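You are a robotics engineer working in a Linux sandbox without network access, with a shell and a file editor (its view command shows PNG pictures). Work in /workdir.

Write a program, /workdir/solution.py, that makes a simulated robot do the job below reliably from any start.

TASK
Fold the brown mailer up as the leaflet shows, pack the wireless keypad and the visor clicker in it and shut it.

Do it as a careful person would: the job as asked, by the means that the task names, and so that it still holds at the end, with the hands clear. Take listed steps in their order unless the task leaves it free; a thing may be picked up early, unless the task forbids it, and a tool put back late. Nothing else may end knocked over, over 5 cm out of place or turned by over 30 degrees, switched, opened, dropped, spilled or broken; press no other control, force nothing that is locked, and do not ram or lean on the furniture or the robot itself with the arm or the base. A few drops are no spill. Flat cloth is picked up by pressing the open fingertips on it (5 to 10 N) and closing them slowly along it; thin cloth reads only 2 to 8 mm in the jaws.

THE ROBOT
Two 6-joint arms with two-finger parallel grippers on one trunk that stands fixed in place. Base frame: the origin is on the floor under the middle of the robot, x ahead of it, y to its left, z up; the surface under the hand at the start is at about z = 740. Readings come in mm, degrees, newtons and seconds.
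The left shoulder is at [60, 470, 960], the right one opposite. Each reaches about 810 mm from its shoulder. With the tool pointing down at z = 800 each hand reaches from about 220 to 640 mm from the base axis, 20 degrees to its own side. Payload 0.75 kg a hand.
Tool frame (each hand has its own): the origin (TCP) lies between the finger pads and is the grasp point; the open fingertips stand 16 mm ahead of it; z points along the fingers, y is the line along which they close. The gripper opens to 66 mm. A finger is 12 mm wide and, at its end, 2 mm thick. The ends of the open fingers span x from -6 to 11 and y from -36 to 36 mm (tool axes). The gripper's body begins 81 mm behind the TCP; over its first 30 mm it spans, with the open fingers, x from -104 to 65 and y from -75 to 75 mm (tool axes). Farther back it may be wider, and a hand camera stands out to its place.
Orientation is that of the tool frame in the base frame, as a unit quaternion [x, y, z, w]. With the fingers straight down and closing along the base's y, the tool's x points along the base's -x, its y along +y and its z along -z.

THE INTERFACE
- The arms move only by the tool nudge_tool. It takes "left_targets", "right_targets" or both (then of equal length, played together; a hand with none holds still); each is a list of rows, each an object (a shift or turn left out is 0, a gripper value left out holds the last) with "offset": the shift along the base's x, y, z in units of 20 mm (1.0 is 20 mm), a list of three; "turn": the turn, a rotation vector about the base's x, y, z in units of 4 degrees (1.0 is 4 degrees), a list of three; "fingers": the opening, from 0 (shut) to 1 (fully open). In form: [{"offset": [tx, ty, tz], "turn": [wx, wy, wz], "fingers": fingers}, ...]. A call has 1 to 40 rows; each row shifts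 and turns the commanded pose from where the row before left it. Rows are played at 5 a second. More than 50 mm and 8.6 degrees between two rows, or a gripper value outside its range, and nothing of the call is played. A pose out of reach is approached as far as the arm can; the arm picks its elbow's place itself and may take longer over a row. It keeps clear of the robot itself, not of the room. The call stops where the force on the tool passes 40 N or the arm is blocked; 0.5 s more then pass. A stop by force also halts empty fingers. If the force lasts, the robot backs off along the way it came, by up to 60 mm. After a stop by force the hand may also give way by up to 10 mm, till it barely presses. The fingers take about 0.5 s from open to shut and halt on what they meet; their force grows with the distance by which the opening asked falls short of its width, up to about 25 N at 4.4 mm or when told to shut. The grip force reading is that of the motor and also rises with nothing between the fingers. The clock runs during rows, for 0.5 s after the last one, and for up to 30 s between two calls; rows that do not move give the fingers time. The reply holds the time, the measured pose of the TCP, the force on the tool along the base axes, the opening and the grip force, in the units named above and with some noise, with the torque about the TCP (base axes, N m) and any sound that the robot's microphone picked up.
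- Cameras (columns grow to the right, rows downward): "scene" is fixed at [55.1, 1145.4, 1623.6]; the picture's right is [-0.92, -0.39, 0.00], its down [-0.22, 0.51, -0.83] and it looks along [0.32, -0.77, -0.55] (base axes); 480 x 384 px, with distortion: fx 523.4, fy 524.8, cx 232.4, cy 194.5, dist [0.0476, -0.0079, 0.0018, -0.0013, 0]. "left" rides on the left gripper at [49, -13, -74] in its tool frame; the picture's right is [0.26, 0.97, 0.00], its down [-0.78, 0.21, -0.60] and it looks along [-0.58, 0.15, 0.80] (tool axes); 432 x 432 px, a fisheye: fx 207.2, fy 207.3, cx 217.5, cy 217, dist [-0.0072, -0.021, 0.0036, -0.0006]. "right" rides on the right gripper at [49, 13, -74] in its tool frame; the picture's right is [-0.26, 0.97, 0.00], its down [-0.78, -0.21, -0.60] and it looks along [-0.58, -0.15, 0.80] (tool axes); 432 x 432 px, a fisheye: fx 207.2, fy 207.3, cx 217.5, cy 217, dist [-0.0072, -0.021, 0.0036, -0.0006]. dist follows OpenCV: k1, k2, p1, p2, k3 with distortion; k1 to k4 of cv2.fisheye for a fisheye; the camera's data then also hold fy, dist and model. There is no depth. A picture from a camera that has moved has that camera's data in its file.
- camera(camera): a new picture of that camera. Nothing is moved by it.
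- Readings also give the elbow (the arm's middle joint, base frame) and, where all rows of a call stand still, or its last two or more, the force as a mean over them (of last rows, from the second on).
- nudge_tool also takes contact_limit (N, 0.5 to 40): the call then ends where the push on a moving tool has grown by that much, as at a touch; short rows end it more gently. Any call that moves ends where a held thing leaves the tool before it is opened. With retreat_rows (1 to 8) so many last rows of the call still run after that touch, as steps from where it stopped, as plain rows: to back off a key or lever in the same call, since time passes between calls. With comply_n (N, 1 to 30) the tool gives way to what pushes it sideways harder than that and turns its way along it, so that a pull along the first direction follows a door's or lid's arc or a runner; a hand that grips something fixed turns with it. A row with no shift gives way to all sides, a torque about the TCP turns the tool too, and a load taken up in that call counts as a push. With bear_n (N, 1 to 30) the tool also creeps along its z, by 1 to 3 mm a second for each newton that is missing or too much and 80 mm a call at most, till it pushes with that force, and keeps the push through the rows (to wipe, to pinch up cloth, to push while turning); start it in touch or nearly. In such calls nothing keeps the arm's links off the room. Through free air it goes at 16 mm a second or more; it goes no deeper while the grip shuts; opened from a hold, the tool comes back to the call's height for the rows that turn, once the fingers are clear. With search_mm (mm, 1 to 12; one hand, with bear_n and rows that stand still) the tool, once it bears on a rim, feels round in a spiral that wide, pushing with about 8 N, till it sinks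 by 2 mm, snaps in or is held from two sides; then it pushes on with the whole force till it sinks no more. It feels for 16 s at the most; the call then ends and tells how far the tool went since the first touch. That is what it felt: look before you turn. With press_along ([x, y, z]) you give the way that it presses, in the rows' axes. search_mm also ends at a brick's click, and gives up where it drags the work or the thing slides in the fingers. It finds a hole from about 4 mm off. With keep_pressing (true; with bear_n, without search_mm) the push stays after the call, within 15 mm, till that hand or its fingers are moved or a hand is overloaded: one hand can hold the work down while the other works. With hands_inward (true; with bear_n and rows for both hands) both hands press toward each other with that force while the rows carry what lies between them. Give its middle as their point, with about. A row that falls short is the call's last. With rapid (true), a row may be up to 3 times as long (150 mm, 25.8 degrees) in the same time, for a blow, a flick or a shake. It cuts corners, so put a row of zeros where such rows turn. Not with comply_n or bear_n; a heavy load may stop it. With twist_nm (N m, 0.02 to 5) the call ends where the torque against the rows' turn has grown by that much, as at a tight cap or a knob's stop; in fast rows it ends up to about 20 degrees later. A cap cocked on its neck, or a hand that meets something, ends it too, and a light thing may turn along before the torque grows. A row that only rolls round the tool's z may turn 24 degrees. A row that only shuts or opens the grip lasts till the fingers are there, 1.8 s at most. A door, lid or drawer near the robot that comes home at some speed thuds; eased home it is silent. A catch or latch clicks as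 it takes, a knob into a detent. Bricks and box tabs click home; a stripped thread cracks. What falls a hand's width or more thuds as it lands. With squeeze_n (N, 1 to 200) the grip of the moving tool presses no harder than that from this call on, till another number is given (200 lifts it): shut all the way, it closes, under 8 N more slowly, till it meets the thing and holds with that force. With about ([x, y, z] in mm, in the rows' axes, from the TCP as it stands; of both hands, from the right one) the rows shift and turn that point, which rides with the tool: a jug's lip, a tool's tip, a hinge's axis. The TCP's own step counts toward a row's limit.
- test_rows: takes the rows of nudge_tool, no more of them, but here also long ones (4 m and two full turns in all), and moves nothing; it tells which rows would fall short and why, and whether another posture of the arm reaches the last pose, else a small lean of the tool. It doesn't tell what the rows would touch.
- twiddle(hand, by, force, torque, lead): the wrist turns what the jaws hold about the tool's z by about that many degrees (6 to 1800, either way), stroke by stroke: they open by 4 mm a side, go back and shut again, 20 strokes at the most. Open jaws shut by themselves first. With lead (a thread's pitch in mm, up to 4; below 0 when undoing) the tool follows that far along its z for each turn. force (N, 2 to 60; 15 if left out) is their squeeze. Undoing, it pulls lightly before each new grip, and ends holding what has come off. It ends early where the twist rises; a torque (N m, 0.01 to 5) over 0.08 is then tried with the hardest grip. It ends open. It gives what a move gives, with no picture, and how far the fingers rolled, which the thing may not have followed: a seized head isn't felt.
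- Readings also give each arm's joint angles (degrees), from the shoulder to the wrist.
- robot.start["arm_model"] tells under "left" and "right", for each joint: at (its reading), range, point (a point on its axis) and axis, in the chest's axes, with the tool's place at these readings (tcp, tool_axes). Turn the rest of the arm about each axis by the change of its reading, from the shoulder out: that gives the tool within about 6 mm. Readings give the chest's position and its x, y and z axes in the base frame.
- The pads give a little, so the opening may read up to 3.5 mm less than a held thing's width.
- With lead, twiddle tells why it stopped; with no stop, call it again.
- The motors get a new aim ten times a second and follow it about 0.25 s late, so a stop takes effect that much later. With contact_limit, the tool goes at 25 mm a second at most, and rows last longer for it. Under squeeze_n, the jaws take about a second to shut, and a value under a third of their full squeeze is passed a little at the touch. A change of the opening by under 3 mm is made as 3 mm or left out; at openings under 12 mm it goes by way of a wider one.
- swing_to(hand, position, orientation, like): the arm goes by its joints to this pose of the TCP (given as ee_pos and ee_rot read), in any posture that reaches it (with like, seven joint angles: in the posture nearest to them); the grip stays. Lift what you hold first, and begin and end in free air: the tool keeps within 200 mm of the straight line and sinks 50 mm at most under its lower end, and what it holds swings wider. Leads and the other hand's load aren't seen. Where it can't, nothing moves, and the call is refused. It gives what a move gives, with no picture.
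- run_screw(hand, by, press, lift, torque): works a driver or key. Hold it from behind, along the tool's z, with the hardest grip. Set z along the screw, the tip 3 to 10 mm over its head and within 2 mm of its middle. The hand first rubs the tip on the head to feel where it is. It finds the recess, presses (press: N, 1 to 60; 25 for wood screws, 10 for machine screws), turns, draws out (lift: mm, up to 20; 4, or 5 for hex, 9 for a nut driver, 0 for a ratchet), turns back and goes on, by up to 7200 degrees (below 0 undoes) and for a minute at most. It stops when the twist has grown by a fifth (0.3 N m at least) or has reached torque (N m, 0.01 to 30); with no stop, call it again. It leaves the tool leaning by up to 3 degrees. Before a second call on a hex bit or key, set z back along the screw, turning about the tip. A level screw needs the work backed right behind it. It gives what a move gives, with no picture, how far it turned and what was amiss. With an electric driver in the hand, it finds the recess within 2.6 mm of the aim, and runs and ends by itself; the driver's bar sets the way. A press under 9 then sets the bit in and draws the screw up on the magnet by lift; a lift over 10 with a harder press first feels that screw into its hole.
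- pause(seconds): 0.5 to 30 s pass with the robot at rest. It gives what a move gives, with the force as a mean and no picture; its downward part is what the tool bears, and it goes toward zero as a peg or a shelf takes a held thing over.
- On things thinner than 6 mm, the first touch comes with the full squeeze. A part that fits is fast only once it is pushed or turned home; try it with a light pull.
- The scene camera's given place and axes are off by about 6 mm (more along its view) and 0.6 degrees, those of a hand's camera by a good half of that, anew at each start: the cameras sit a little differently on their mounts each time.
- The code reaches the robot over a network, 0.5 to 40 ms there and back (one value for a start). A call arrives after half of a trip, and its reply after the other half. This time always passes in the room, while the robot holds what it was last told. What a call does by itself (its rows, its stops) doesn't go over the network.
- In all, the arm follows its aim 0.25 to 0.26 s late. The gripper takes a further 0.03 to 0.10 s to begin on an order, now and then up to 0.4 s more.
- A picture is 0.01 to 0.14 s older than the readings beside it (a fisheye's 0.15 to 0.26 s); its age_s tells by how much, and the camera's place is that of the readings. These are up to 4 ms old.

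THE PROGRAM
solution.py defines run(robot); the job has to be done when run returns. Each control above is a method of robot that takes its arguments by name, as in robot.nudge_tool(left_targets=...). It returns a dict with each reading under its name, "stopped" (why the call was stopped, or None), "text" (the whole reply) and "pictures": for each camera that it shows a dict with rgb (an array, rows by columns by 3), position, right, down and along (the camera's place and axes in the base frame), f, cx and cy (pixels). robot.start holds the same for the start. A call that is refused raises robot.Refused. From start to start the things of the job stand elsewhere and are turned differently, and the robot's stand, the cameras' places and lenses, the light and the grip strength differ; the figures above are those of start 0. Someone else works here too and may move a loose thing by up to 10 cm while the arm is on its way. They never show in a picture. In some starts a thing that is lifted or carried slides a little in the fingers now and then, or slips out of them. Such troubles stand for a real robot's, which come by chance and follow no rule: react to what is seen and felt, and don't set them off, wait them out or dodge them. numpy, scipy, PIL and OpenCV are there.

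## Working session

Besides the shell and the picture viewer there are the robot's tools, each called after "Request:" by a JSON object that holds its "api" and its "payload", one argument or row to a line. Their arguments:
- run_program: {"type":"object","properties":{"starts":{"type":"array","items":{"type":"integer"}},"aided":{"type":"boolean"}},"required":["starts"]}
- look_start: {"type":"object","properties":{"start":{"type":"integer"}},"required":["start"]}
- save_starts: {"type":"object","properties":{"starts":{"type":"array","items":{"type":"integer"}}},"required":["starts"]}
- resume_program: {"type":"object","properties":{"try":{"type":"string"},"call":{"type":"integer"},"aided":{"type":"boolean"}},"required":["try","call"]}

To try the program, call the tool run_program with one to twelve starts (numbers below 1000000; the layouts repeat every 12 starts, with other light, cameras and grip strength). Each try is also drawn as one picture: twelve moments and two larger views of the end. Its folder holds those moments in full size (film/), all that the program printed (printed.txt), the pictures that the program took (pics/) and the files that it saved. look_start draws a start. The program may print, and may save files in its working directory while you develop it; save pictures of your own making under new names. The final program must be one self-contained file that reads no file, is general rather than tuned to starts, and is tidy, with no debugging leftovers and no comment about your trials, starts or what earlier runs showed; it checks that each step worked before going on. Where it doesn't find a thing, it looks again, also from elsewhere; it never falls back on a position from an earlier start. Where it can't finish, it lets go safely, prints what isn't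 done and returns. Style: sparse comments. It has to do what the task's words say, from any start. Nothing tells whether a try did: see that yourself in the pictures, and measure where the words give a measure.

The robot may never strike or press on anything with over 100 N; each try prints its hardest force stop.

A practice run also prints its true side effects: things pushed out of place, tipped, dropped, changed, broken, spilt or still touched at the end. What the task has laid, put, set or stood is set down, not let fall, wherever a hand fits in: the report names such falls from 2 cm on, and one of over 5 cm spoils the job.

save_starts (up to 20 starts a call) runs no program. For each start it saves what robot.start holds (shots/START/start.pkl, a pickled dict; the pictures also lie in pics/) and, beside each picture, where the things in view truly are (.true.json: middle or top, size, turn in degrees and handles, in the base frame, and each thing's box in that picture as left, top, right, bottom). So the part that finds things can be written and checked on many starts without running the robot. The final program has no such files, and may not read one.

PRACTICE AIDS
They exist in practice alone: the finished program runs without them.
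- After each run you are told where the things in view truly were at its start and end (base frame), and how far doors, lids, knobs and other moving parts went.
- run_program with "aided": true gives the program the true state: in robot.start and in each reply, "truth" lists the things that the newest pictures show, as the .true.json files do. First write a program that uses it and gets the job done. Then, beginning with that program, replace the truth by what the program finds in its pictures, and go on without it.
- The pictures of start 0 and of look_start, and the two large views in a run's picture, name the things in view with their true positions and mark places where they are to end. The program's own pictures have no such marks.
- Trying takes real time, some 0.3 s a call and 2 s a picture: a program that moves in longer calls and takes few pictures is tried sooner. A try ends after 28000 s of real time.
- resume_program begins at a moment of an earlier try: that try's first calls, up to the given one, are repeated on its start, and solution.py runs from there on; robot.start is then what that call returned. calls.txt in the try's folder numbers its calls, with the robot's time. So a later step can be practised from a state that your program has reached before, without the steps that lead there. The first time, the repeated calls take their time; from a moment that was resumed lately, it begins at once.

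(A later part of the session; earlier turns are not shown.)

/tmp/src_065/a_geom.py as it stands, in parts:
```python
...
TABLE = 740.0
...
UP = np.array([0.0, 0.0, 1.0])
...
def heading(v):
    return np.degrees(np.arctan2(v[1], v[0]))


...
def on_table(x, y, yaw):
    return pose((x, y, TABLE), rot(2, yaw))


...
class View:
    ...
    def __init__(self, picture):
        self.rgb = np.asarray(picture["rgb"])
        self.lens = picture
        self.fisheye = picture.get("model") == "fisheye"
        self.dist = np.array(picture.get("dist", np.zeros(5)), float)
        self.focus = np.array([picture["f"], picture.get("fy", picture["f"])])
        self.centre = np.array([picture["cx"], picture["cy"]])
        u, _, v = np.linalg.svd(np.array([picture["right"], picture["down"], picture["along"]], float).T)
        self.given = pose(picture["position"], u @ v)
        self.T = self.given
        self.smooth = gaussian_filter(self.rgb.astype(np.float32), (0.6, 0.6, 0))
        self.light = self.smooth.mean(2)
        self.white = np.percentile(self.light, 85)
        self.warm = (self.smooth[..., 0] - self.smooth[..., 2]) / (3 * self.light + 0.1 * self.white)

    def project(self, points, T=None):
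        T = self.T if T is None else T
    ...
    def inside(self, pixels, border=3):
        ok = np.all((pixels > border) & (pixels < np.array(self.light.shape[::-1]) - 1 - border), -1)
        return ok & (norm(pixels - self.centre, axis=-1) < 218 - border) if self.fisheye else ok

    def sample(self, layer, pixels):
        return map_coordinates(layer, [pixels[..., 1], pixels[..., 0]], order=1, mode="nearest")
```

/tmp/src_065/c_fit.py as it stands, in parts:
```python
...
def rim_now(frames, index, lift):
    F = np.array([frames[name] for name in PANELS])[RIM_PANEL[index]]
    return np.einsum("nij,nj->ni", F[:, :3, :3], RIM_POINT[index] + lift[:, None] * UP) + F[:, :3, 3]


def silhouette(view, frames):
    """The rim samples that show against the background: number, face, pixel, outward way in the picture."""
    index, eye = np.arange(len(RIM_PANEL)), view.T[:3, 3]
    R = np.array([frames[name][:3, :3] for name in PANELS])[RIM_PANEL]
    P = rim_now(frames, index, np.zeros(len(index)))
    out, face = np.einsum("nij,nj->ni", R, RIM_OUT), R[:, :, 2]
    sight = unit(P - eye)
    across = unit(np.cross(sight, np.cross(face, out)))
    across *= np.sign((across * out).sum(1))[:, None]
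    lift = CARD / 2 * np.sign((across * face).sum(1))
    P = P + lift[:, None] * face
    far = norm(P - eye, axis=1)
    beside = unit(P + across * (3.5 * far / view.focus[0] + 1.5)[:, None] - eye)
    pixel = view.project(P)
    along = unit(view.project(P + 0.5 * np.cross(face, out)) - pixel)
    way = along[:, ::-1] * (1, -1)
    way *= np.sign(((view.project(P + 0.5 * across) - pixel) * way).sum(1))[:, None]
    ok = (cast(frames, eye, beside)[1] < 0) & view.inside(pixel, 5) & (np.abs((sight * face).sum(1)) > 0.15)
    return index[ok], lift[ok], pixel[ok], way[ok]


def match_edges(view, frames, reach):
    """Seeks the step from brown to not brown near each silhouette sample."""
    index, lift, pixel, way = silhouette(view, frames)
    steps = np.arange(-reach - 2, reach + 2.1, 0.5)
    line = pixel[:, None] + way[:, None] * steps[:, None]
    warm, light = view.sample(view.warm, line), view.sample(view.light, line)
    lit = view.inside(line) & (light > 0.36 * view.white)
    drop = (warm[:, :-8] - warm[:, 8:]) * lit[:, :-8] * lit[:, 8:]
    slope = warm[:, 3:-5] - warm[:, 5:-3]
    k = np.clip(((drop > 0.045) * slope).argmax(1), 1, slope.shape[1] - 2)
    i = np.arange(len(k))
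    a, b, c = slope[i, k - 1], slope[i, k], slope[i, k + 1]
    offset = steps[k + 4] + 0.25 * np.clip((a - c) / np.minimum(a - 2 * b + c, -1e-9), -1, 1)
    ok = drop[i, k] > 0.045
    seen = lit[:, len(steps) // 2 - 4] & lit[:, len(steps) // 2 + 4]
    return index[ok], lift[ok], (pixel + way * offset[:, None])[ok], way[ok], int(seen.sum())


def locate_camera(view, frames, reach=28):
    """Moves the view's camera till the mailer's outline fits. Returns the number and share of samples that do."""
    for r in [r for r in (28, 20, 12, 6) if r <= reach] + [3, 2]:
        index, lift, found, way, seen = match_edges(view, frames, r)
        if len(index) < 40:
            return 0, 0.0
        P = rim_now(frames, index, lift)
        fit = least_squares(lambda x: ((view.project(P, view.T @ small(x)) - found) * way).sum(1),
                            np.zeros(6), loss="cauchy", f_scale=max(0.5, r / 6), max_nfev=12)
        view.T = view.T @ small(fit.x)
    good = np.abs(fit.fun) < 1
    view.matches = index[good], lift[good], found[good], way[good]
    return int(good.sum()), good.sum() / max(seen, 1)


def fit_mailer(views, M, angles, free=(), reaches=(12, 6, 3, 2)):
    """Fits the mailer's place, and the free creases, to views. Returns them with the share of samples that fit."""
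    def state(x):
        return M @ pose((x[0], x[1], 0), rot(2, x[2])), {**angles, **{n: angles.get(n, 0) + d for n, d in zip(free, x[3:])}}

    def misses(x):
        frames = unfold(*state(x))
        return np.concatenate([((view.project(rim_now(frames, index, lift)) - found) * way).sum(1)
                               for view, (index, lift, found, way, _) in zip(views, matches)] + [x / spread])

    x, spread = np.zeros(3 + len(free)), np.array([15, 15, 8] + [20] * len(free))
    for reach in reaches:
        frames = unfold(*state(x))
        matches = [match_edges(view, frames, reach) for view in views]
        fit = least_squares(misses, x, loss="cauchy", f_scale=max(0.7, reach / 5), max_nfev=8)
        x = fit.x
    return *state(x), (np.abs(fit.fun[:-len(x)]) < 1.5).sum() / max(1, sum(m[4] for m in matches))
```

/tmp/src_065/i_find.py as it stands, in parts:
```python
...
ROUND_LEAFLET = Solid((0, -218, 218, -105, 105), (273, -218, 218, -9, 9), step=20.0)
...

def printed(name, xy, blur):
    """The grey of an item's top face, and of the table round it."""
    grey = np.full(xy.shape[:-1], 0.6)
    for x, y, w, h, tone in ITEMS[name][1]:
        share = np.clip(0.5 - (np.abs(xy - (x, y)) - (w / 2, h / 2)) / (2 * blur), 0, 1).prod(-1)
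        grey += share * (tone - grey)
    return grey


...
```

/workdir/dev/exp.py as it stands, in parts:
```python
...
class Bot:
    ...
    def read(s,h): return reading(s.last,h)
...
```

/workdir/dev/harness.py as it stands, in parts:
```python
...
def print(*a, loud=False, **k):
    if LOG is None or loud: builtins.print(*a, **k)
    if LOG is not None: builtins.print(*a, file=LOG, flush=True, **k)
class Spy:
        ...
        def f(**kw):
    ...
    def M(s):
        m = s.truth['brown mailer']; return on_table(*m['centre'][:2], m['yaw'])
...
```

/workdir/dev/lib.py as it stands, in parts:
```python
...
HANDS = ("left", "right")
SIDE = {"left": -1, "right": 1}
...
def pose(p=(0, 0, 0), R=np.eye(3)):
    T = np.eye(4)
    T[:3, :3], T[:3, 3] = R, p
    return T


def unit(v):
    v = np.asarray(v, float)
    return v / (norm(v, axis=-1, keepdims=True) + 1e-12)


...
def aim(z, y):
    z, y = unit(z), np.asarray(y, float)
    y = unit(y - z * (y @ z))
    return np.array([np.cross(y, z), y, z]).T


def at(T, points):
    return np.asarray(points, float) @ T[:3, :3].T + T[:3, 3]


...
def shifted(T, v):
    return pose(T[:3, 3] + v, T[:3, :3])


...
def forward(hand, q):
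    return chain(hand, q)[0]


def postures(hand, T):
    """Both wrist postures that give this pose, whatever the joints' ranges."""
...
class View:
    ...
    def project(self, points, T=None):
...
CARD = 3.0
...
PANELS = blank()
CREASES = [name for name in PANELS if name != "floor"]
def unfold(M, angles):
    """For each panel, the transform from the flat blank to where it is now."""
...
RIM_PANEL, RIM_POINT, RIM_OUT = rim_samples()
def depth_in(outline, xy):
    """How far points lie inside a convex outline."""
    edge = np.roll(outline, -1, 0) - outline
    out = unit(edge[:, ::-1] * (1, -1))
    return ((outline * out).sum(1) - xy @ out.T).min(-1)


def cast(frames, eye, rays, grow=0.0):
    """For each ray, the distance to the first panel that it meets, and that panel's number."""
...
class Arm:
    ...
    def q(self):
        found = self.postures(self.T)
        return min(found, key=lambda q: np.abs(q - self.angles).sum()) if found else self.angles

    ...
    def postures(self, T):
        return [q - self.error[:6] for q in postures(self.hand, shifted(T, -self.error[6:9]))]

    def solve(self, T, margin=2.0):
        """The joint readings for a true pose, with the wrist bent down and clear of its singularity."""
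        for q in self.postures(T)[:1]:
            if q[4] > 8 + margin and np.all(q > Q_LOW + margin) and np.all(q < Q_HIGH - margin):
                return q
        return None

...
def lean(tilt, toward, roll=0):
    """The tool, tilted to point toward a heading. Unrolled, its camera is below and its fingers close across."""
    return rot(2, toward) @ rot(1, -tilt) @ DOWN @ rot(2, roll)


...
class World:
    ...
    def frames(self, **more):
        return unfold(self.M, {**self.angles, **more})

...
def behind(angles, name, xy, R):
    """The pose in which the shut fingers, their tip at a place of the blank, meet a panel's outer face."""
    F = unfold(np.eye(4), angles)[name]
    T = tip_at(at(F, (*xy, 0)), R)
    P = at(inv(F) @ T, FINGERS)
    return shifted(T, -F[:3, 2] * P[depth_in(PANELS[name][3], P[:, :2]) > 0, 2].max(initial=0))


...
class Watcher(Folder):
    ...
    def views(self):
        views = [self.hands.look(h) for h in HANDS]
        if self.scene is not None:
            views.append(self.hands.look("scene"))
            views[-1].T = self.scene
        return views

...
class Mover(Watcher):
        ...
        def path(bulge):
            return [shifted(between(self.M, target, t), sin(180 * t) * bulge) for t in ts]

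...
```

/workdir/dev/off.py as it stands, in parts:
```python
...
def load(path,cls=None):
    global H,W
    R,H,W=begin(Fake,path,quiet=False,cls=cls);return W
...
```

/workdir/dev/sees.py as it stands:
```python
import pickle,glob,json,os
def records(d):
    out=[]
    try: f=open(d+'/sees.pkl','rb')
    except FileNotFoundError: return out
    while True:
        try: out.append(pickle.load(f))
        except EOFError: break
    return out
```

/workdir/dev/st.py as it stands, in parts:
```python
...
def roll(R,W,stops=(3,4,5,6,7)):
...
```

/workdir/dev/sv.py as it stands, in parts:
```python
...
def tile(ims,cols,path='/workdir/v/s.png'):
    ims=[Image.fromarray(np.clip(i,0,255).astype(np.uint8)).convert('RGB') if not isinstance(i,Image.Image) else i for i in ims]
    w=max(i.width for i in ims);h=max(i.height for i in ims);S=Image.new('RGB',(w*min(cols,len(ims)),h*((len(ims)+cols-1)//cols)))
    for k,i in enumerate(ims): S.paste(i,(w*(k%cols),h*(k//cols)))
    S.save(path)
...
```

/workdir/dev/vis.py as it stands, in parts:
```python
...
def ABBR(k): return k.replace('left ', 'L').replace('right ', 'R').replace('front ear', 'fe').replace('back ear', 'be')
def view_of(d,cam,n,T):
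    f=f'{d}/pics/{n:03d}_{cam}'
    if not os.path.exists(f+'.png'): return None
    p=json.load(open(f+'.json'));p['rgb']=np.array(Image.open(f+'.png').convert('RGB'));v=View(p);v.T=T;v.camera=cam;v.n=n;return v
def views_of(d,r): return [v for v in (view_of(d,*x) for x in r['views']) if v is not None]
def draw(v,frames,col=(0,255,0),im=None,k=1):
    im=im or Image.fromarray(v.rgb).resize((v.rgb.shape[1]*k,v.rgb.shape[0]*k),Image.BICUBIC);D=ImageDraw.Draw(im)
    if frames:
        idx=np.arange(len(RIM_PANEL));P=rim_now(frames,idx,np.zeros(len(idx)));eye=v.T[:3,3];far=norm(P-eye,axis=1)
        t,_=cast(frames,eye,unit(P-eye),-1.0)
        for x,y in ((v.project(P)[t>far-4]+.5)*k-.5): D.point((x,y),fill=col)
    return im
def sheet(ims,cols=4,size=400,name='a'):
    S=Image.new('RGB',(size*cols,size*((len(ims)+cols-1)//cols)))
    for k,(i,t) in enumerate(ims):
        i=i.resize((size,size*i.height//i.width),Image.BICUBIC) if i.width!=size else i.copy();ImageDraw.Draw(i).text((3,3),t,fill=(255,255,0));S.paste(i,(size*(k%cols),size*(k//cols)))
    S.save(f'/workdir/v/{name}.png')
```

```bash
cd /workdir && python3 - <<'E'
s=open('dev/vis.py').read()
s=s.replace("""    f=f'{d}/pics/{n:03d}_{cam}'
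    if not os.path.exists(f+'.png'): return None
""","""    f=files(d).get(n)
    if f is None or not f.endswith(cam): return None
""").replace("def view_of","""FILES={}
def files(d):
    if d not in FILES:
        calls=[int(l.split()[0]) for l in open(d+'/calls.txt') if l.split()[-1]=='camera']
        fs=sorted([f[:-4] for f in glob.glob(d+'/pics/*.png') if not f.split('/')[-1].startswith('000')],key=lambda f:int(f.split('/')[-1].split('_')[0]))
        FILES[d]=dict(zip(calls[::-1],fs[::-1]))
    return FILES[d]
def view_of""")
open('dev/vis.py','w').write(s)
E
python3 - <<'E'
exec(open('/workdir/dev/vis.py').read())
for d in sorted(glob.glob('runs/05[4-9]*')+glob.glob('runs/06*')):
    R=records(d);print(d[5:],sum(len(r['views']) for r in R),sum(files(d).get(n,'').endswith(c) for r in R for c,n,_ in r['views']),end=' | ')
d='runs/055_start12';ims=[]
for r in records(d):
    if r['n'] in (221,290,328,364,428,443,461,514):
        for v in views_of(d,r)[:2]: ims.append((draw(v,None),f"{r['n']} {r['tag']} {v.camera}"))
sheet(ims,4,432)
E
```

```text
054_start0 72 72 | 054_start1 3 3 | 054_start7 39 39 | 055_start12 113 113 | 055_start13 65 65 | 055_start14 113 113 | 055_start15 143 143 | 055_start16 11 11 | 055_start17 68 68 | 055_start18 128 128 | 055_start19 35 35 | 055_start20 2 2 | 055_start21 11 11 | 055_start22 121 121 | 055_start23 29 29 | 056_start12 25 25 | 057_start12 56 56 | 058_start12 15 15 | 059_start12 51 51 | 060_start12 24 24 | 061_start12 21 21 | 062_start12 21 21 | 063_start12 0 0 | 064_start12 24 24 | 065_start12 63 63 | 
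```

View /workdir/v/a.png

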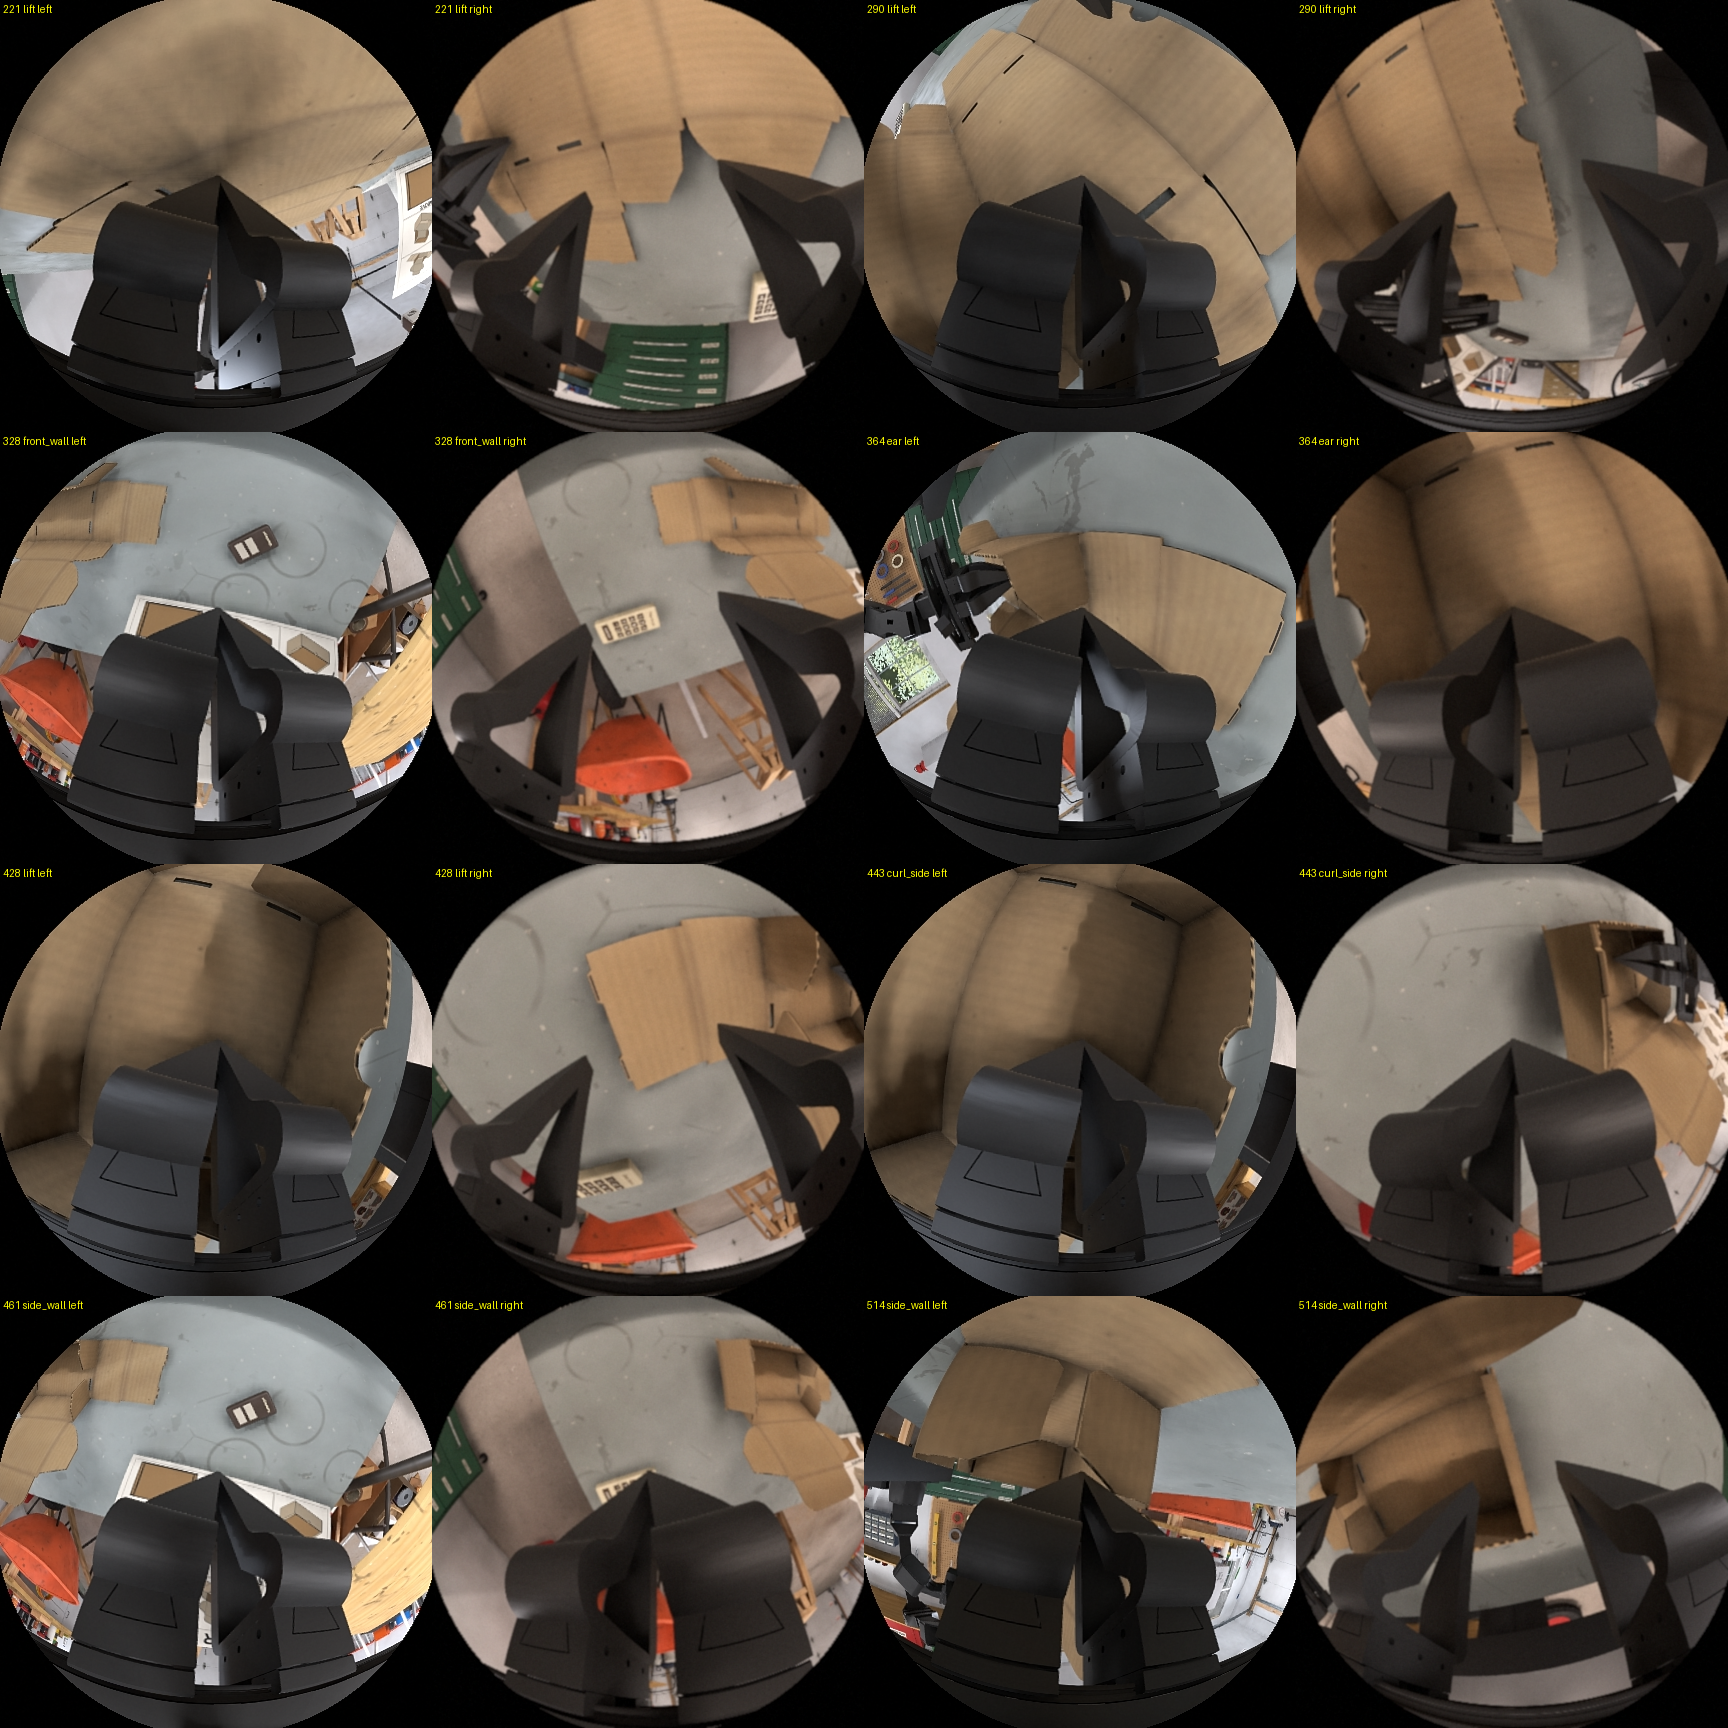

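```bash
cd /workdir && cat > /tmp/t1.py <<'E'
exec(open('/workdir/dev/vis.py').read())
def paint(v,frames):
    m=np.zeros(v.light.shape,np.uint8)
    for k,(name,p) in enumerate(PANELS.items()):
        o=p[3];P=np.vstack([np.linspace(a,b,4,endpoint=False) for a,b in zip(o,np.roll(o,-1,0))])
        cv2.fillPoly(m,[np.int32(v.project(at(frames[name],np.c_[P,np.full(len(P),1.5)]))*16)],1,shift=4)
    return m
for d in sorted(glob.glob('runs/055*')):
    R=[r for r in records(d) if r['tag'] in('front_wall','side_wall','ear','lift')][:8];out={}
    for r in R:
        F=unfold(r['M'],{**r['angles'],**r['true']})
        for v in views_of(d,r):
            m=paint(v,F);ins=cv2.erode(m,np.ones((7,7)))>0;ring=(cv2.dilate(m,np.ones((25,25)))>0)&~(cv2.dilate(m,np.ones((9,9)))>0)
            lit=v.light>.36*v.white
            if (ins&lit).sum()>300 and (ring&lit).sum()>300: out.setdefault(v.camera,[]).append((*np.percentile(v.warm[ins&lit],(15,50)),*np.percentile(v.warm[ring&lit],(50,80)),np.median(v.light[ring&lit])/v.white))
    print(d[9:],*[f"{c[0]} {np.round(np.median(x,0)*100)}" for c,x in out.items()])
E
timeout 300 python3 /tmp/t1.py
```

```text
start12 l [ 12.  13.  -1.  -1. 101.] r [17. 18.  4.  5. 85.] s [10. 13. -2. -1. 94.]
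start13 l [12. 13.  0.  4. 94.] r [13. 14.  0.  1. 85.] s [13. 14.  1.  4. 86.]
start14 l [11. 12. -0.  5. 84.] r [10. 12. -2. -1. 79.] s [12. 12. -1.  3. 80.]
start15 l [12. 13.  0.  5. 93.] r [11. 12. -1. -0. 94.] s [ 8.  9. -3. -0. 79.]
start16 l [ 18.  19.   6.  15. 118.] r [14. 14.  1.  7. 83.] s [15. 16.  2.  2. 87.]
start17 l [13. 14. -0.  1. 99.] r [13. 14.  0.  1. 85.] s [15. 16.  2.  3. 92.]
start18 l [ 15.  16.   2.   3. 101.] r [11. 15.  2.  3. 78.] s [12. 14.  1.  2. 93.]
start19 l [ 4. 15.  1.  2. 92.] r [13. 14.  1.  2. 94.] s [15. 16.  3.  3. 99.]
start20
start21 l [ 11.  12.   1.  11. 108.] r [11. 11. -2.  2. 85.] s [14. 15.  1.  1. 91.]
start22 l [15. 16.  3.  6. 83.] r [16. 17.  4.  5. 84.] s [17. 19.  6.  9. 94.]
start23 l [ 14.  15.   2.   4. 100.] r [15. 16.  3.  6. 86.] s [15. 15.  3.  5. 82.]
```

```bash
cd /workdir && python3 - <<'E'
s=open('src/c_fit.py').read()
i=s.index('def fit_mailer')
s=s[:i]
s=s.replace('''def silhouette(view, frames):
    """The rim samples that show against the background: number, face, pixel, outward way in the picture."""''','''def contours(view, frames):
    """The rim samples that hide something: number, face, pixel, outward way in the picture, and whether they hide card."""''')
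s=s.replace('''    ok = (cast(frames, eye, beside)[1] < 0) & view.inside(pixel, 5) & (np.abs((sight * face).sum(1)) > 0.15)
    return index[ok], lift[ok], pixel[ok], way[ok]
''','''    behind = cast(frames, eye, beside)[0] - far
    ok = (behind > 14) & view.inside(pixel, 5) & (np.abs((sight * face).sum(1)) > 0.15)
    return index[ok], lift[ok], pixel[ok], way[ok], np.isfinite(behind[ok])
''')
a=s.index('def match_edges');b=s.index('def locate_camera')
s=s[:a]+'''def match_edges(view, frames, reach, inner=False):
    """Seeks the step from brown to not brown near each contour sample; against card, a step in brightness will do."""
    index, lift, pixel, way, on_card = contours(view, frames)
    steps = np.arange(-reach - 2, reach + 2.1, 0.5)
    line = pixel[:, None] + way[:, None] * steps[:, None]
    warm, light = view.sample(view.warm, line), view.sample(view.light, line)
    brown = warm > view.neutral + 0.06
    lit = view.inside(line) & (light > np.where(brown, 0.12, 0.36) * view.white)
    shade = 0.3 * np.log(light + 0.1 * view.white)
    slope = np.where(on_card[:, None], np.abs(shade[:, 3:-5] - shade[:, 5:-3]), warm[:, 3:-5] - warm[:, 5:-3])
    step = np.where(on_card[:, None], 2.5 * slope * brown[:, :-8] * brown[:, 8:] * inner, warm[:, :-8] - warm[:, 8:])
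    step = (step > 0.045) & lit[:, :-8] & lit[:, 8:]
    k = np.clip((step * slope * (1 - 0.4 * (steps[4:-4] / reach) ** 2)).argmax(1), 1, slope.shape[1] - 2)
    i = np.arange(len(k))
    a, b, c = slope[i, k - 1], slope[i, k], slope[i, k + 1]
    offset = steps[k + 4] + 0.25 * np.clip((a - c) / np.minimum(a - 2 * b + c, -1e-9), -1, 1)
    ok = step[i, k]
    seen = lit[:, len(steps) // 2 - 4] & lit[:, len(steps) // 2 + 4] & (inner | ~on_card)
    return index[ok], lift[ok], (pixel + way * offset[:, None])[ok], way[ok], int(seen.sum())


'''+s[b:]
s+='''# A state is the mailer's x, y and yaw, followed by the angles of its creases.

def hangs_on(panel, crease):
    return panel == crease or panel != "floor" and hangs_on(PANELS[panel][0], crease)


TURNS_WITH = np.array([[hangs_on(panel, crease) for crease in CREASES] for panel in PANELS])
LEAST = np.array([-np.inf] * 3 + [-70 if "ear" in name else -3 for name in CREASES])
OUTLINES = [np.c_[P, np.full(len(P), CARD / 2)] for P in (np.linspace(o, np.roll(o, -1, 0), 1 + 12 // len(o), False, axis=1).reshape(-1, 2)
                                                           for _, _, _, o in PANELS.values())]


def state_frames(x):
    return unfold(on_table(*x[:3]), dict(zip(CREASES, x[3:])))


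def refine(views, x, prior, spread, reaches):
    """Fits a state to the edges in views. Returns it with the number of samples that fit and of those in sight."""
    for reach in reaches:
        frames, rows, misses, seen = state_frames(x), [], [], 0
        hinges = np.array([x[:3] * (1, 1, 0)] + [at(frames[name], PANELS[name][1]) for name in CREASES])
        axes = np.radians([UP] + [frames[name][:3, :3] @ np.cross(PANELS[name][2], UP) for name in CREASES])
        for view in views:
            index, lift, found, way, count = match_edges(view, frames, reach, reach < 7)
            P = rim_now(frames, index, lift)
            miss = ((view.project(P + np.tri(4, 3, -1)[:, None] * (1 - np.tri(4, 3, -2))[:, None]) - found) * way).sum(2)
            slope = (miss[1:] - miss[0]).T
            turns = np.einsum("ni,nki->nk", slope, np.cross(axes, P[:, None] - hinges))
            rows.append(np.c_[slope[:, :2], turns[:, 0], turns[:, 1:] * TURNS_WITH[RIM_PANEL[index]]])
            misses.append(miss[0])
            seen += count
        J, miss, step = np.vstack(rows), np.concatenate(misses), np.zeros(len(x))
        for _ in range(5):
            weight = 0.25 / (1 + ((miss + J @ step) / max(0.8, reach / 4)) ** 2)
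            step = -np.linalg.solve(J.T * weight @ J + np.diag(spread ** -2.0), J.T * weight @ miss + (x - prior) / spread ** 2)
        x = np.maximum(x + step, LEAST)
    return x, int((np.abs(miss + J @ step) < 1.5).sum()), seen


def agreement(views, x):
    """How much of what is brown a state covers, less what it covers that is plainly not."""
    frames = state_frames(x)
    P, total = np.vstack([at(frames[name], outline) for name, outline in zip(PANELS, OUTLINES)]), 0.0
    for view in views:
        cover = np.zeros(view.evidence.shape, np.uint8)
        for outline in np.split(np.int32(8 * view.project(P)), np.cumsum([len(o) for o in OUTLINES])[:-1]):
            cv2.fillPoly(cover, [outline], 1, shift=4)
        total += view.evidence[cover > 0].sum()
    return total


def scan(views, x, prior, spread, which):
    """Tries the whole likely range of some of a state's numbers, one after the other."""
    for k in which:
        values = np.r_[x[k], prior[k] + spread[k] * np.linspace(-2.5, 2.5, 19)]
        trials = np.tile(x, (len(values), 1))
        trials[:, k] = np.maximum(values, LEAST[k])
        x = max(trials, key=lambda t: agreement(views, t) - 8 * ((t[k] - prior[k]) / spread[k]) ** 2)
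    return x


def fit_mailer(views, prior, spread):
    """The state that fits views best, starting from a guess, and the share of edge samples that it explains."""
    wide = [k for k in range(3, len(prior)) if spread[k] > 7]
    starts = [prior, scan(views, prior, prior, spread, wide + [0, 1, 2] + wide)]
    fits = [refine(views, x, prior, spread, (12, 8, 5, 3, 2)) for x in starts]
    x, good, seen = max(fits, key=lambda fit: agreement(views, fit[0]) + 3 * fit[1])
    return x, good / max(seen, 60)
'''
open('src/c_fit.py','w').write(s)
s=open('src/a_geom.py').read()
s=s.replace('''+ 0.1 * self.white)
''','''+ 0.1 * self.white)
        self.neutral = np.clip(np.percentile(self.warm[self.light > 0.5 * self.white], 25), -0.04, 0.06)
''')
open('src/a_geom.py','w').write(s)
s=open('src/i_find.py').read()
s=s.replace('''def printed(name''','''def weigh(view, table, things):
    """Marks in a half-size picture what must be card and what cannot be. The robot is dark, and counts as neither."""
    pixels = np.stack(np.meshgrid(*[np.arange(0, n, 2) for n in view.light.shape[::-1]]), -1)
    eye, rays = view.T[:3, 3], view.rays(pixels)
    ground = eye + rays * (TABLE - eye[2]) / np.minimum(rays[..., 2:], -1e-6)
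    brown = np.clip((view.warm[::2, ::2] - view.neutral - 0.06) / 0.025, -1, 1)
    lit = cv2.erode(np.uint8(view.light > 0.36 * view.white), np.ones((3, 3)))[::2, ::2]
    view.evidence = np.where(brown > 0, depth_in(table, ground[..., :2]) > 0, lit) * brown * view.inside(pixels)
    for solid, T in things:
        hidden = cv2.fillConvexPoly(np.zeros(brown.shape), cv2.convexHull(np.int32(view.project(at(T, solid.points)) / 2)), 1)
        view.evidence[(hidden > 0) & ((brown > 0) | (solid is not ROUND_LEAFLET))] = 0


def printed(name''')
open('src/i_find.py','w').write(s)
E
python3 dev/mk.py dev/x.py
cat > dev/vt.py <<'E'
# offline tracker test: vt.py glob [tagregex]
exec(open('/workdir/dev/vis.py').read())
import re
def world(d):
    f=sorted(glob.glob(d+'/m/*.pkl'),key=lambda f:int(f.split('/')[-1][:-4]))[-1];C=pickle.load(open(f,'rb'))
    return C['world']['table'],[(ROUND_LEAFLET,C['obstacles']['leaflet'])]
def vec(M,a): return np.array([*M[:2,3],heading(M[:,0])]+[a.get(n,0.) for n in CREASES])
def prepare(d,r,table,things):
    V=views_of(d,r)
    for v in V: weigh(v,table,things)
    return V
def spreads(free): return np.array([5,5,2.5]+[18. if n in free else 3. for n in CREASES])
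if __name__=='__main__':
  for d in sorted(glob.glob('runs/'+sys.argv[1])):
    table,things=world(d);print('==',d)
    for r in records(d):
        if r['free']==() or not re.search(sys.argv[2] if len(sys.argv)>2 else '.',r['tag']): continue
        t=time.time();V=prepare(d,r,table,things);t1=time.time();prior=vec(r['M'],r['angles']);x,share=fit_mailer(V,prior,spreads(r['free']))
        true=vec(r['trueM'],{**r['stale'],**r['true']});e=x-true
        bad={ABBR(n):f"{x[3+k]:.0f}/{true[3+k]:.0f}" for k,n in enumerate(CREASES) if n in r['true'] and abs(e[3+k])>5}
        print(r['n'],r['tag'],e[:3],f'{share:.2f}',bad or '',f'{t1-t:.1f} {time.time()-t1:.1f}s')
E
timeout 500 python3 dev/vt.py 055_start12
```

```text
== runs/055_start12
190 back_wall [0.7 0.  0.4] 0.78  0.2 0.2s
207 lift [ 0.6 -0.4 -0.3] 0.68  0.2 0.2s
221 lift [ 0.9 -1.   0. ] 0.67  0.2 0.2s
240 back_wall [ 1.3  0.3 -0.1] 0.64  0.2 0.2s
259 front_wall [0.3 0.2 0. ] 0.70  0.2 0.2s
275 lift [-0.5  0.7 -0.5] 0.73  0.2 0.2s
290 lift [ 0.8  0.5 -0.1] 0.72  0.2 0.2s
310 front_wall [ 0.7 -1.  -0.1] 0.68  0.2 0.2s
328 front_wall [ 0.9  1.6 -0.1] 0.69  0.2 0.3s
340 ears [0.  0.3 0.1] 0.72  0.2 0.2s
353 ear [-0.2  0.4  0.1] 0.71  0.2 0.3s
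364 ear [-0.5  0.9  0. ] 0.73  0.2 0.3s
384 ears [ 0.2 -0.   0.1] 0.76  0.2 0.2s
398 ear [ 0.4  1.9 -0. ] 0.69  0.2 0.3s
412 ear [1.2 0.4 0.3] 0.68  0.2 0.3s
428 lift [ 0.6 -0.4  0.4] 0.74 {'Rinner': '6/14'} 0.2 0.3s
443 curl_side [ 0.7 -0.8  0.6] 0.76 {'Rtop': '11/1', 'Rinner': '9/18'} 0.2 0.3s
461 side_wall [-0.2  0.4  0.5] 0.83 {'Rtop': '29/35', 'Rinner': '27/18'} 0.2 0.4s
514 side_wall [ 0.6 -1.   0.3] 0.61 {'Lbe': '83/76', 'Rbe': '83/90', 'Rtop': '71/80', 'Rinner': '109/99'} 0.2 0.3s
538 side_wall [ 0.4 -0.1  0.2] 0.61 {'Rinner': '94/86'} 0.2 0.3s
553 side_wall [-0.9 -0.   0.2] 0.78  0.2 0.2s
573 lift [-1.   1.9 -0.7] 0.78 {'Linner': '6/13'} 0.2 0.3s
592 lift [-0.6  1.2  0.1] 0.76  0.2 0.3s
608 curl_side [-1.4  2.  -0.2] 0.73  0.2 0.3s
627 side_wall [ 0.8 -0.7  1.4] 0.69 {'Ltop': '18/28', 'Linner': '9/-2'} 0.2 0.4s
682 side_wall [0.5 1.2 0.3] 0.67 {'Lfe': '84/90', 'Lbe': '76/90', 'Ltop': '76/84', 'Linner': '109/96'} 0.2 0.3s
711 side_wall [ 0.8 -1.   0.8] 0.69  0.2 0.3s
```

```bash
cd /workdir && (timeout 550 python3 dev/vt.py '055_start1[3-9]' > /tmp/o1 & timeout 550 python3 dev/vt.py '055_start2*' > /tmp/o2; timeout 200 python3 dev/vt.py '06[15]*' >> /tmp/o2; wait); cat /tmp/o1 /tmp/o2 | python3 -c "
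import sys,re
for l in sys.stdin:
    m=re.search(r'\[(.*?)\]',l)
    if not m: print(l.strip());continue
    e=[abs(float(x)) for x in m[1].split()]
    if '{' in l or max(e[:2])>2.5 or e[2]>1.2: print(re.sub(r' [\d.]+ [\d.]+s','',l.strip()).replace(chr(39),''))
"
```

```text
== runs/055_start13
348 lift [ 0.3  0.7 -0.5] 0.62 {Rbe: 1/34}
370 back_wall [ 0.2 -0.1  0.3] 0.60 {Rbe: 31/25}
451 front_wall [ 0.5 -0.4 -0.3] 0.72 {Lfe: -31/-40}
483 ear [ 0.5 -0.3 -0.1] 0.71 {Lbe: 84/92}
497 ear [-0.4 -0.9 -0. ] 0.68 {Lfe: 67/85}
533 ear [ -4.9 -47.7  -0.4] 0.24 {back: 62/51, Rbe: 95/36}
547 ear [ 0.  -2.  -0.3] 0.77 {Rfe: 91/-0}
602 lift [-0.1 -0.8 -0.3] 0.87 {Rbe: 42/36}
== runs/055_start14
244 lift [-0.2  0.7  0.5] 0.65 {Rbe: 1/12}
262 lift [ 0.5  0.4 -0.1] 0.61 {Rbe: 15/24}
283 back_wall [-0.2  1.1  0.6] 0.57 {Rbe: 25/18}
379 ear [-0.3 -0.7  0.7] 0.65 {Lbe: 79/85}
392 ear [-0.7 -1.9  1. ] 0.66 {Lfe: 83/88}
454 lift [0.7 1.1 0.1] 0.77 {Rinner: 7/13}
470 curl_side [ 0.  -1.9  0.4] 0.71 {Rinner: 14/19}
542 side_wall [1.1 3.5 1.1] 0.54 {Lbe: 84/66, Rbe: 83/90, Rtop: 56/79}
565 side_wall [0.8 1.7 0.3] 0.58 {Rfe: 84/90, Rinner: 93/85}
578 side_wall [0.2 2.9 0.2] 0.64 
598 lift [-1.4  4.5 -0.4] 0.61 
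619 lift [-2.6  6.   0.1] 0.61 
640 lift [-2.2  4.5 -0.5] 0.61 
654 curl_side [-1.7  2.5  0.2] 0.57 {Ltop: 9/15, Linner: 21/12}
672 side_wall [ 1.7 -1.3  1.2] 0.61 {Linner: 21/12}
728 side_wall [0.1 3.4 0.2] 0.60 {Lbe: 68/90, Ltop: 74/81, Linner: 108/98, Rbe: 84/90, Rtop: 89/95}
755 side_wall [ 1.7 -1.6  0.8] 0.62 {Rtop: 101/94}
== runs/055_start15
238 lift [-0.6  1.2 -0.2] 0.65 {Rbe: 5/24}
261 back_wall [-1.3  0.4 -0.3] 0.59 {Rbe: 23/10}
398 ear [-0.6 -2.8 -0.3] 0.72 {Lfe: 77/86}
462 lift [ 0.7 -0.1 -0.8] 0.69 {Rinner: 8/13}
496 side_wall [-0.   0.2  0.1] 0.76 {Rtop: 23/36, Rinner: 37/19}
553 side_wall [0.5 1.  0.3] 0.55 {Lbe: 84/69, Rbe: 81/90, Rtop: 48/81, Rinner: 83/98}
576 side_wall [ 1.6 -0.  -0.2] 0.63 {Rinner: 93/86}
594 side_wall [ 0.6 -0.   0.4] 0.66 {Rfe: 83/90}
687 lift [-0.6 -1.6 -0.5] 0.66 {Linner: 6/-0}
743 curl_side [-3.2  1.5 -1.1] 0.62 {Ltop: -2/11, Linner: 29/1}
762 side_wall [ 0.7 -0.  -0.3] 0.70 {Lbe: 74/85, Ltop: 18/27, Linner: 14/0}
833 side_wall [-1.   1.3 -1. ] 0.61 {Ltop: 67/83, Linner: 107/96}
859 side_wall [ 1.4  1.1 -0.4] 0.77 {Linner: 94/86}
== runs/055_start16
== runs/055_start17
213 lift [-0.   0.1 -0. ] 0.69 {Rbe: 1/10}
400 ear [-0.1 -0.6  0.5] 0.73 {Rfe: 94/88}
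515 lift [-1.1 -0.9  0.5] 0.81 {Rfe: 79/71}
== runs/055_start18
260 front_wall [0.2 0.  0.2] 0.65 {front: 17/24}
369 lift [-0.6 -1.3  0.7] 0.68 {Rinner: 7/13}
415 side_wall [-1.8 -0.3  0.9] 0.69 {Rtop: 23/36, Rinner: 32/18}
473 side_wall [ 0.5 -2.1  0.4] 0.59 {Lbe: 83/70, Rbe: 83/90, Rtop: 73/80, Rinner: 116/99}
498 side_wall [ 1.8  1.1 -0.4] 0.61 {Rinner: 94/86}
654 side_wall [ 1.9 -0.8  2.1] 0.65 
698 side_wall [-0.4  1.3  0.4] 0.67 {Lfe: 84/90, Lbe: 70/90, Ltop: 63/80}
725 side_wall [ 0.6 -0.8  1.8] 0.56 
== runs/055_start19
243 lift [0.1 0.2 1. ] 0.67 {Rbe: 1/24}
265 back_wall [ 0.3 -0.4  0.4] 0.73 {Rbe: 22/13}
== runs/055_start20
== runs/055_start21
== runs/055_start22
260 back_wall [2.2 3.  0.5] 0.55 {Louter: 6/0}
370 ear [ 0.6 -0.3  0.1] 0.64 {Lfe: 91/86}
429 lift [ 0.6 -0.5  0.2] 0.69 {Rinner: 6/12}
457 curl_side [-1.7 -2.7  0.5] 0.66 
473 side_wall [-1.4  1.7  0.5] 0.67 {Rtop: 25/37, Rinner: 33/16}
518 side_wall [ 0.8 -0.3  0.2] 0.58 {Lbe: 83/73, Rbe: 83/90, Rinner: 67/99}
544 side_wall [ 0.2  0.5 -1.2] 0.62 {Rinner: 94/85}
579 lift [-1.2  1.4 -0.2] 0.73 {Linner: 8/-0}
594 lift [-0.9  0.9 -0.1] 0.69 {Linner: 8/-0}
615 lift [-0.9  0.7 -0.1] 0.74 {Linner: 8/2}
657 lift [-0.5  1.9  0.1] 0.71 {Linner: 7/2}
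715 curl_side [-0.9  0.3 -0.7] 0.65 {Ltop: 15/28, Linner: 17/6}
734 side_wall [-0.8 -0.7 -0.2] 0.72 {Ltop: 19/28, Linner: 15/1}
792 side_wall [-0.8  0.5  0.2] 0.67 {Lbe: 73/90, Ltop: 68/83, Linner: 113/96}
820 side_wall [ 0.2  0.2 -0.4] 0.68 {Linner: 93/85, Rtop: 105/95, Rinner: 93/85}
== runs/055_start23
224 lift [ 0.   1.4 -0.4] 0.60 {Rbe: 1/32}
245 back_wall [0.6 0.7 0.2] 0.59 {Rbe: 31/24}
== runs/061_start12
== runs/065_start12
734 bring_near [1.7 1.4 0.1] 0.79 {Linner: 91/85}
859 wing [-0.2  1.8  0.3] 0.78 {Lwing: 90/85}
867 hold_box [2.7 1.4 0.7] 0.80 
883 tuck [-1.   0.4  1.4] 0.76 
905 tuck [-1.2  1.8  0.9] 0.72 {tuck: 75/68}
923 wing [0.1 1.9 0.6] 0.80 {Rwing: 95/84}
930 shut [1.5 1.5 1. ] 0.81 {Ltop: 99/94}
1008 shut [1.7 1.2 0.8] 0.86 {lid: 99/91, tuck: 75/88, Rwing: 80/89}
1019 run [2.2 1.7 0.7] 0.86 {tuck: 83/88}
```

```bash
cd /workdir && cat > /tmp/t2.py <<'E'
exec(open('/workdir/dev/vis.py').read())
d='runs/055_start12';r=[r for r in records(d) if r['n']==461][0];V=views_of(d,r)
C=pickle.load(open(d+'/m/461.pkl','rb'))
ims=[]
for h,v in zip(HANDS,V):
  s=-SIDE[h];q0=r['arms'][h][0];mount=inv(shifted(forward(h,q0+r['arms'][h][2][:6]),r['arms'][h][2][6:9]))@v.T
  for tcp,tgt,roll in (((345,205,965),(400,-10,770),0),((310,95,975),(390,50,770),0),((420,215,950),(385,0,775),0)):
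    tcp=np.array(tcp)*(1,s,1);tgt=np.array(tgt)*(1,s,1)+(0,-18,0);tcp=tcp+(0,-18,0);z=unit(tgt-tcp)
    T=pose(tcp,lean(np.degrees(np.arccos(-z[2])),heading(z),roll));q=postures(h,T)[0];print(h,q.round(),at(T,(0,0,-200)))
    v.T=T@mount;im=Image.fromarray(v.rgb//3)
    draw(v,unfold(on_table(388,-22,-91),{'back':75,'front':90,**{n:85 for n in CREASES if 'ear' in n},'right outer':50,'right top':35,'right inner':15}),(0,255,0),im)
    draw(v,unfold(on_table(388,-22,-91),{}),(255,128,0),im);draw(v,unfold(on_table(340,-5,-90),{n:90*(n not in('lid','tuck') and 'wing' not in n) for n in CREASES}),(80,160,255),im)
    ims.append((im,h))
sheet(ims,3,432)
E
python3 /tmp/t2.py
```

```text
left [ 29.  -5. 129.  64.  37. -94.] [ 307.8  332.6 1097. ]
left [ 63.  10.  98. -16.  54.  41.] [ 238.8  117.1 1157.5]
left [  17.   17.  104.   58.   66. -111.] [ 445.1  350.9 1075.3]
right [ 22.  -8. 132.  64.  42. -98.] [ 307.8 -368.6 1097. ]
right [ 61.   4. 105. -16.  51.  39.] [ 238.8 -153.1 1157.5]
right [  12.   16.  106.   57.   69. -114.] [ 445.1 -386.9 1075.3]
```

View /workdir/v/a.png

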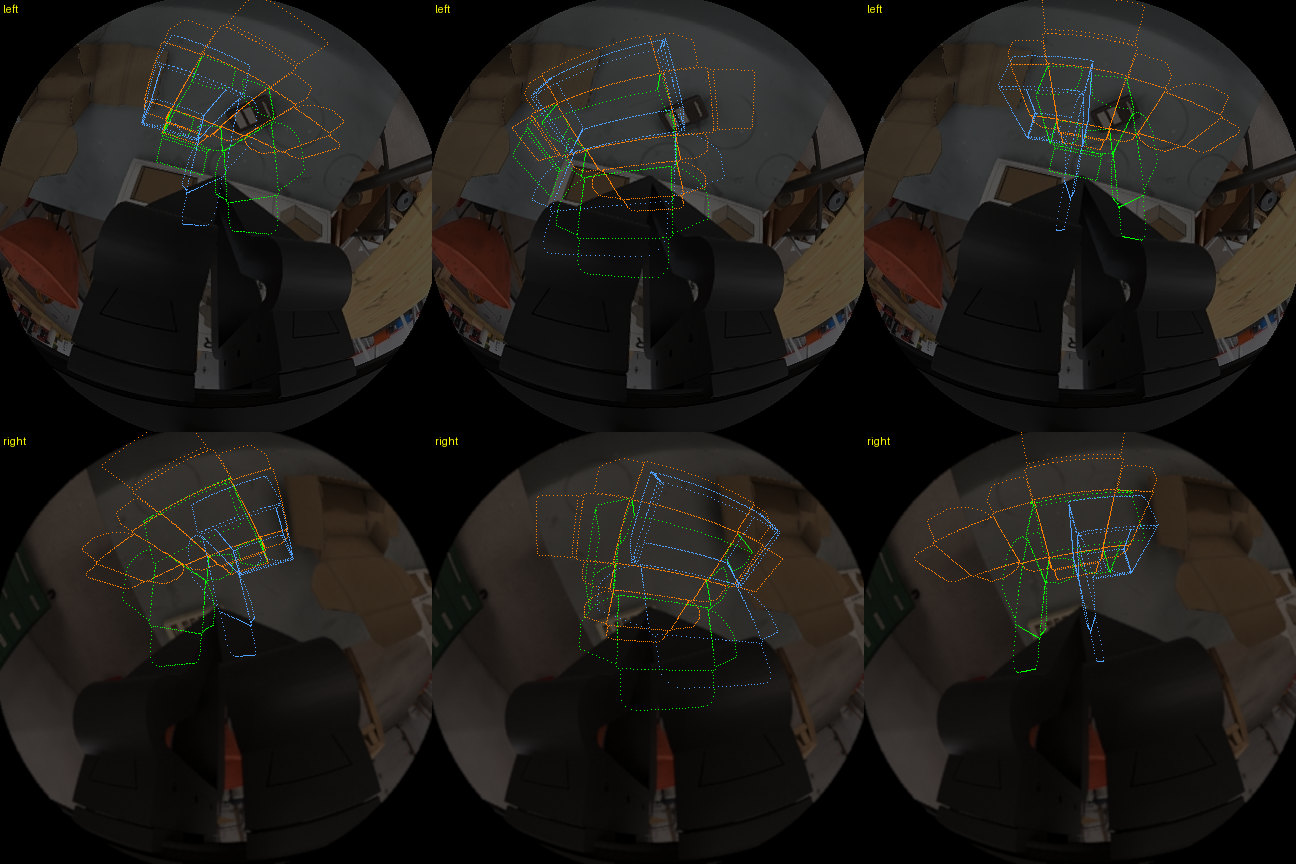

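```bash
cd /workdir && python3 - <<'E'
s=open('/tmp/t2.py').read()
s=s.replace("r['n']==461][0];V=views_of(d,r)","r['n']==328][0];V=views_of(d,r);V[0].rgb=V[1].rgb[:,::-1].copy()")
s=s.replace("(((345,205,965),(400,-10,770),0),((310,95,975),(390,50,770),0),((420,215,950),(385,0,775),0))","(((345,235,965),(355,70,740),0),((300,85,985),(350,70,740),0),((440,215,950),(375,70,740),0))")
s=s.replace("lean(np.degrees(np.arccos(-z[2])),heading(z),roll)","aim(z,(0,1,0))")
open('/tmp/t2.py','w').write(s)
E
python3 /tmp/t2.py
```

```text
left [ 26.  -3. 121.  41.  51.   2.] [ 337.8  335.2 1126.2]
left [63. 17. 83. -9. 72. 65.] [ 260.1   79.  1180.6]
left [21. 24. 86. 38. 77. 15.] [ 489.4  307.1 1109.5]
right [ 20.  -6. 123.  42.  55.  -4.] [ 337.8 -371.2 1126.2]
right [61. 11. 92. -9. 69. 63.] [ 260.1 -115.  1180.6]
right [16. 22. 89. 38. 78. 11.] [ 489.4 -343.1 1109.5]
```

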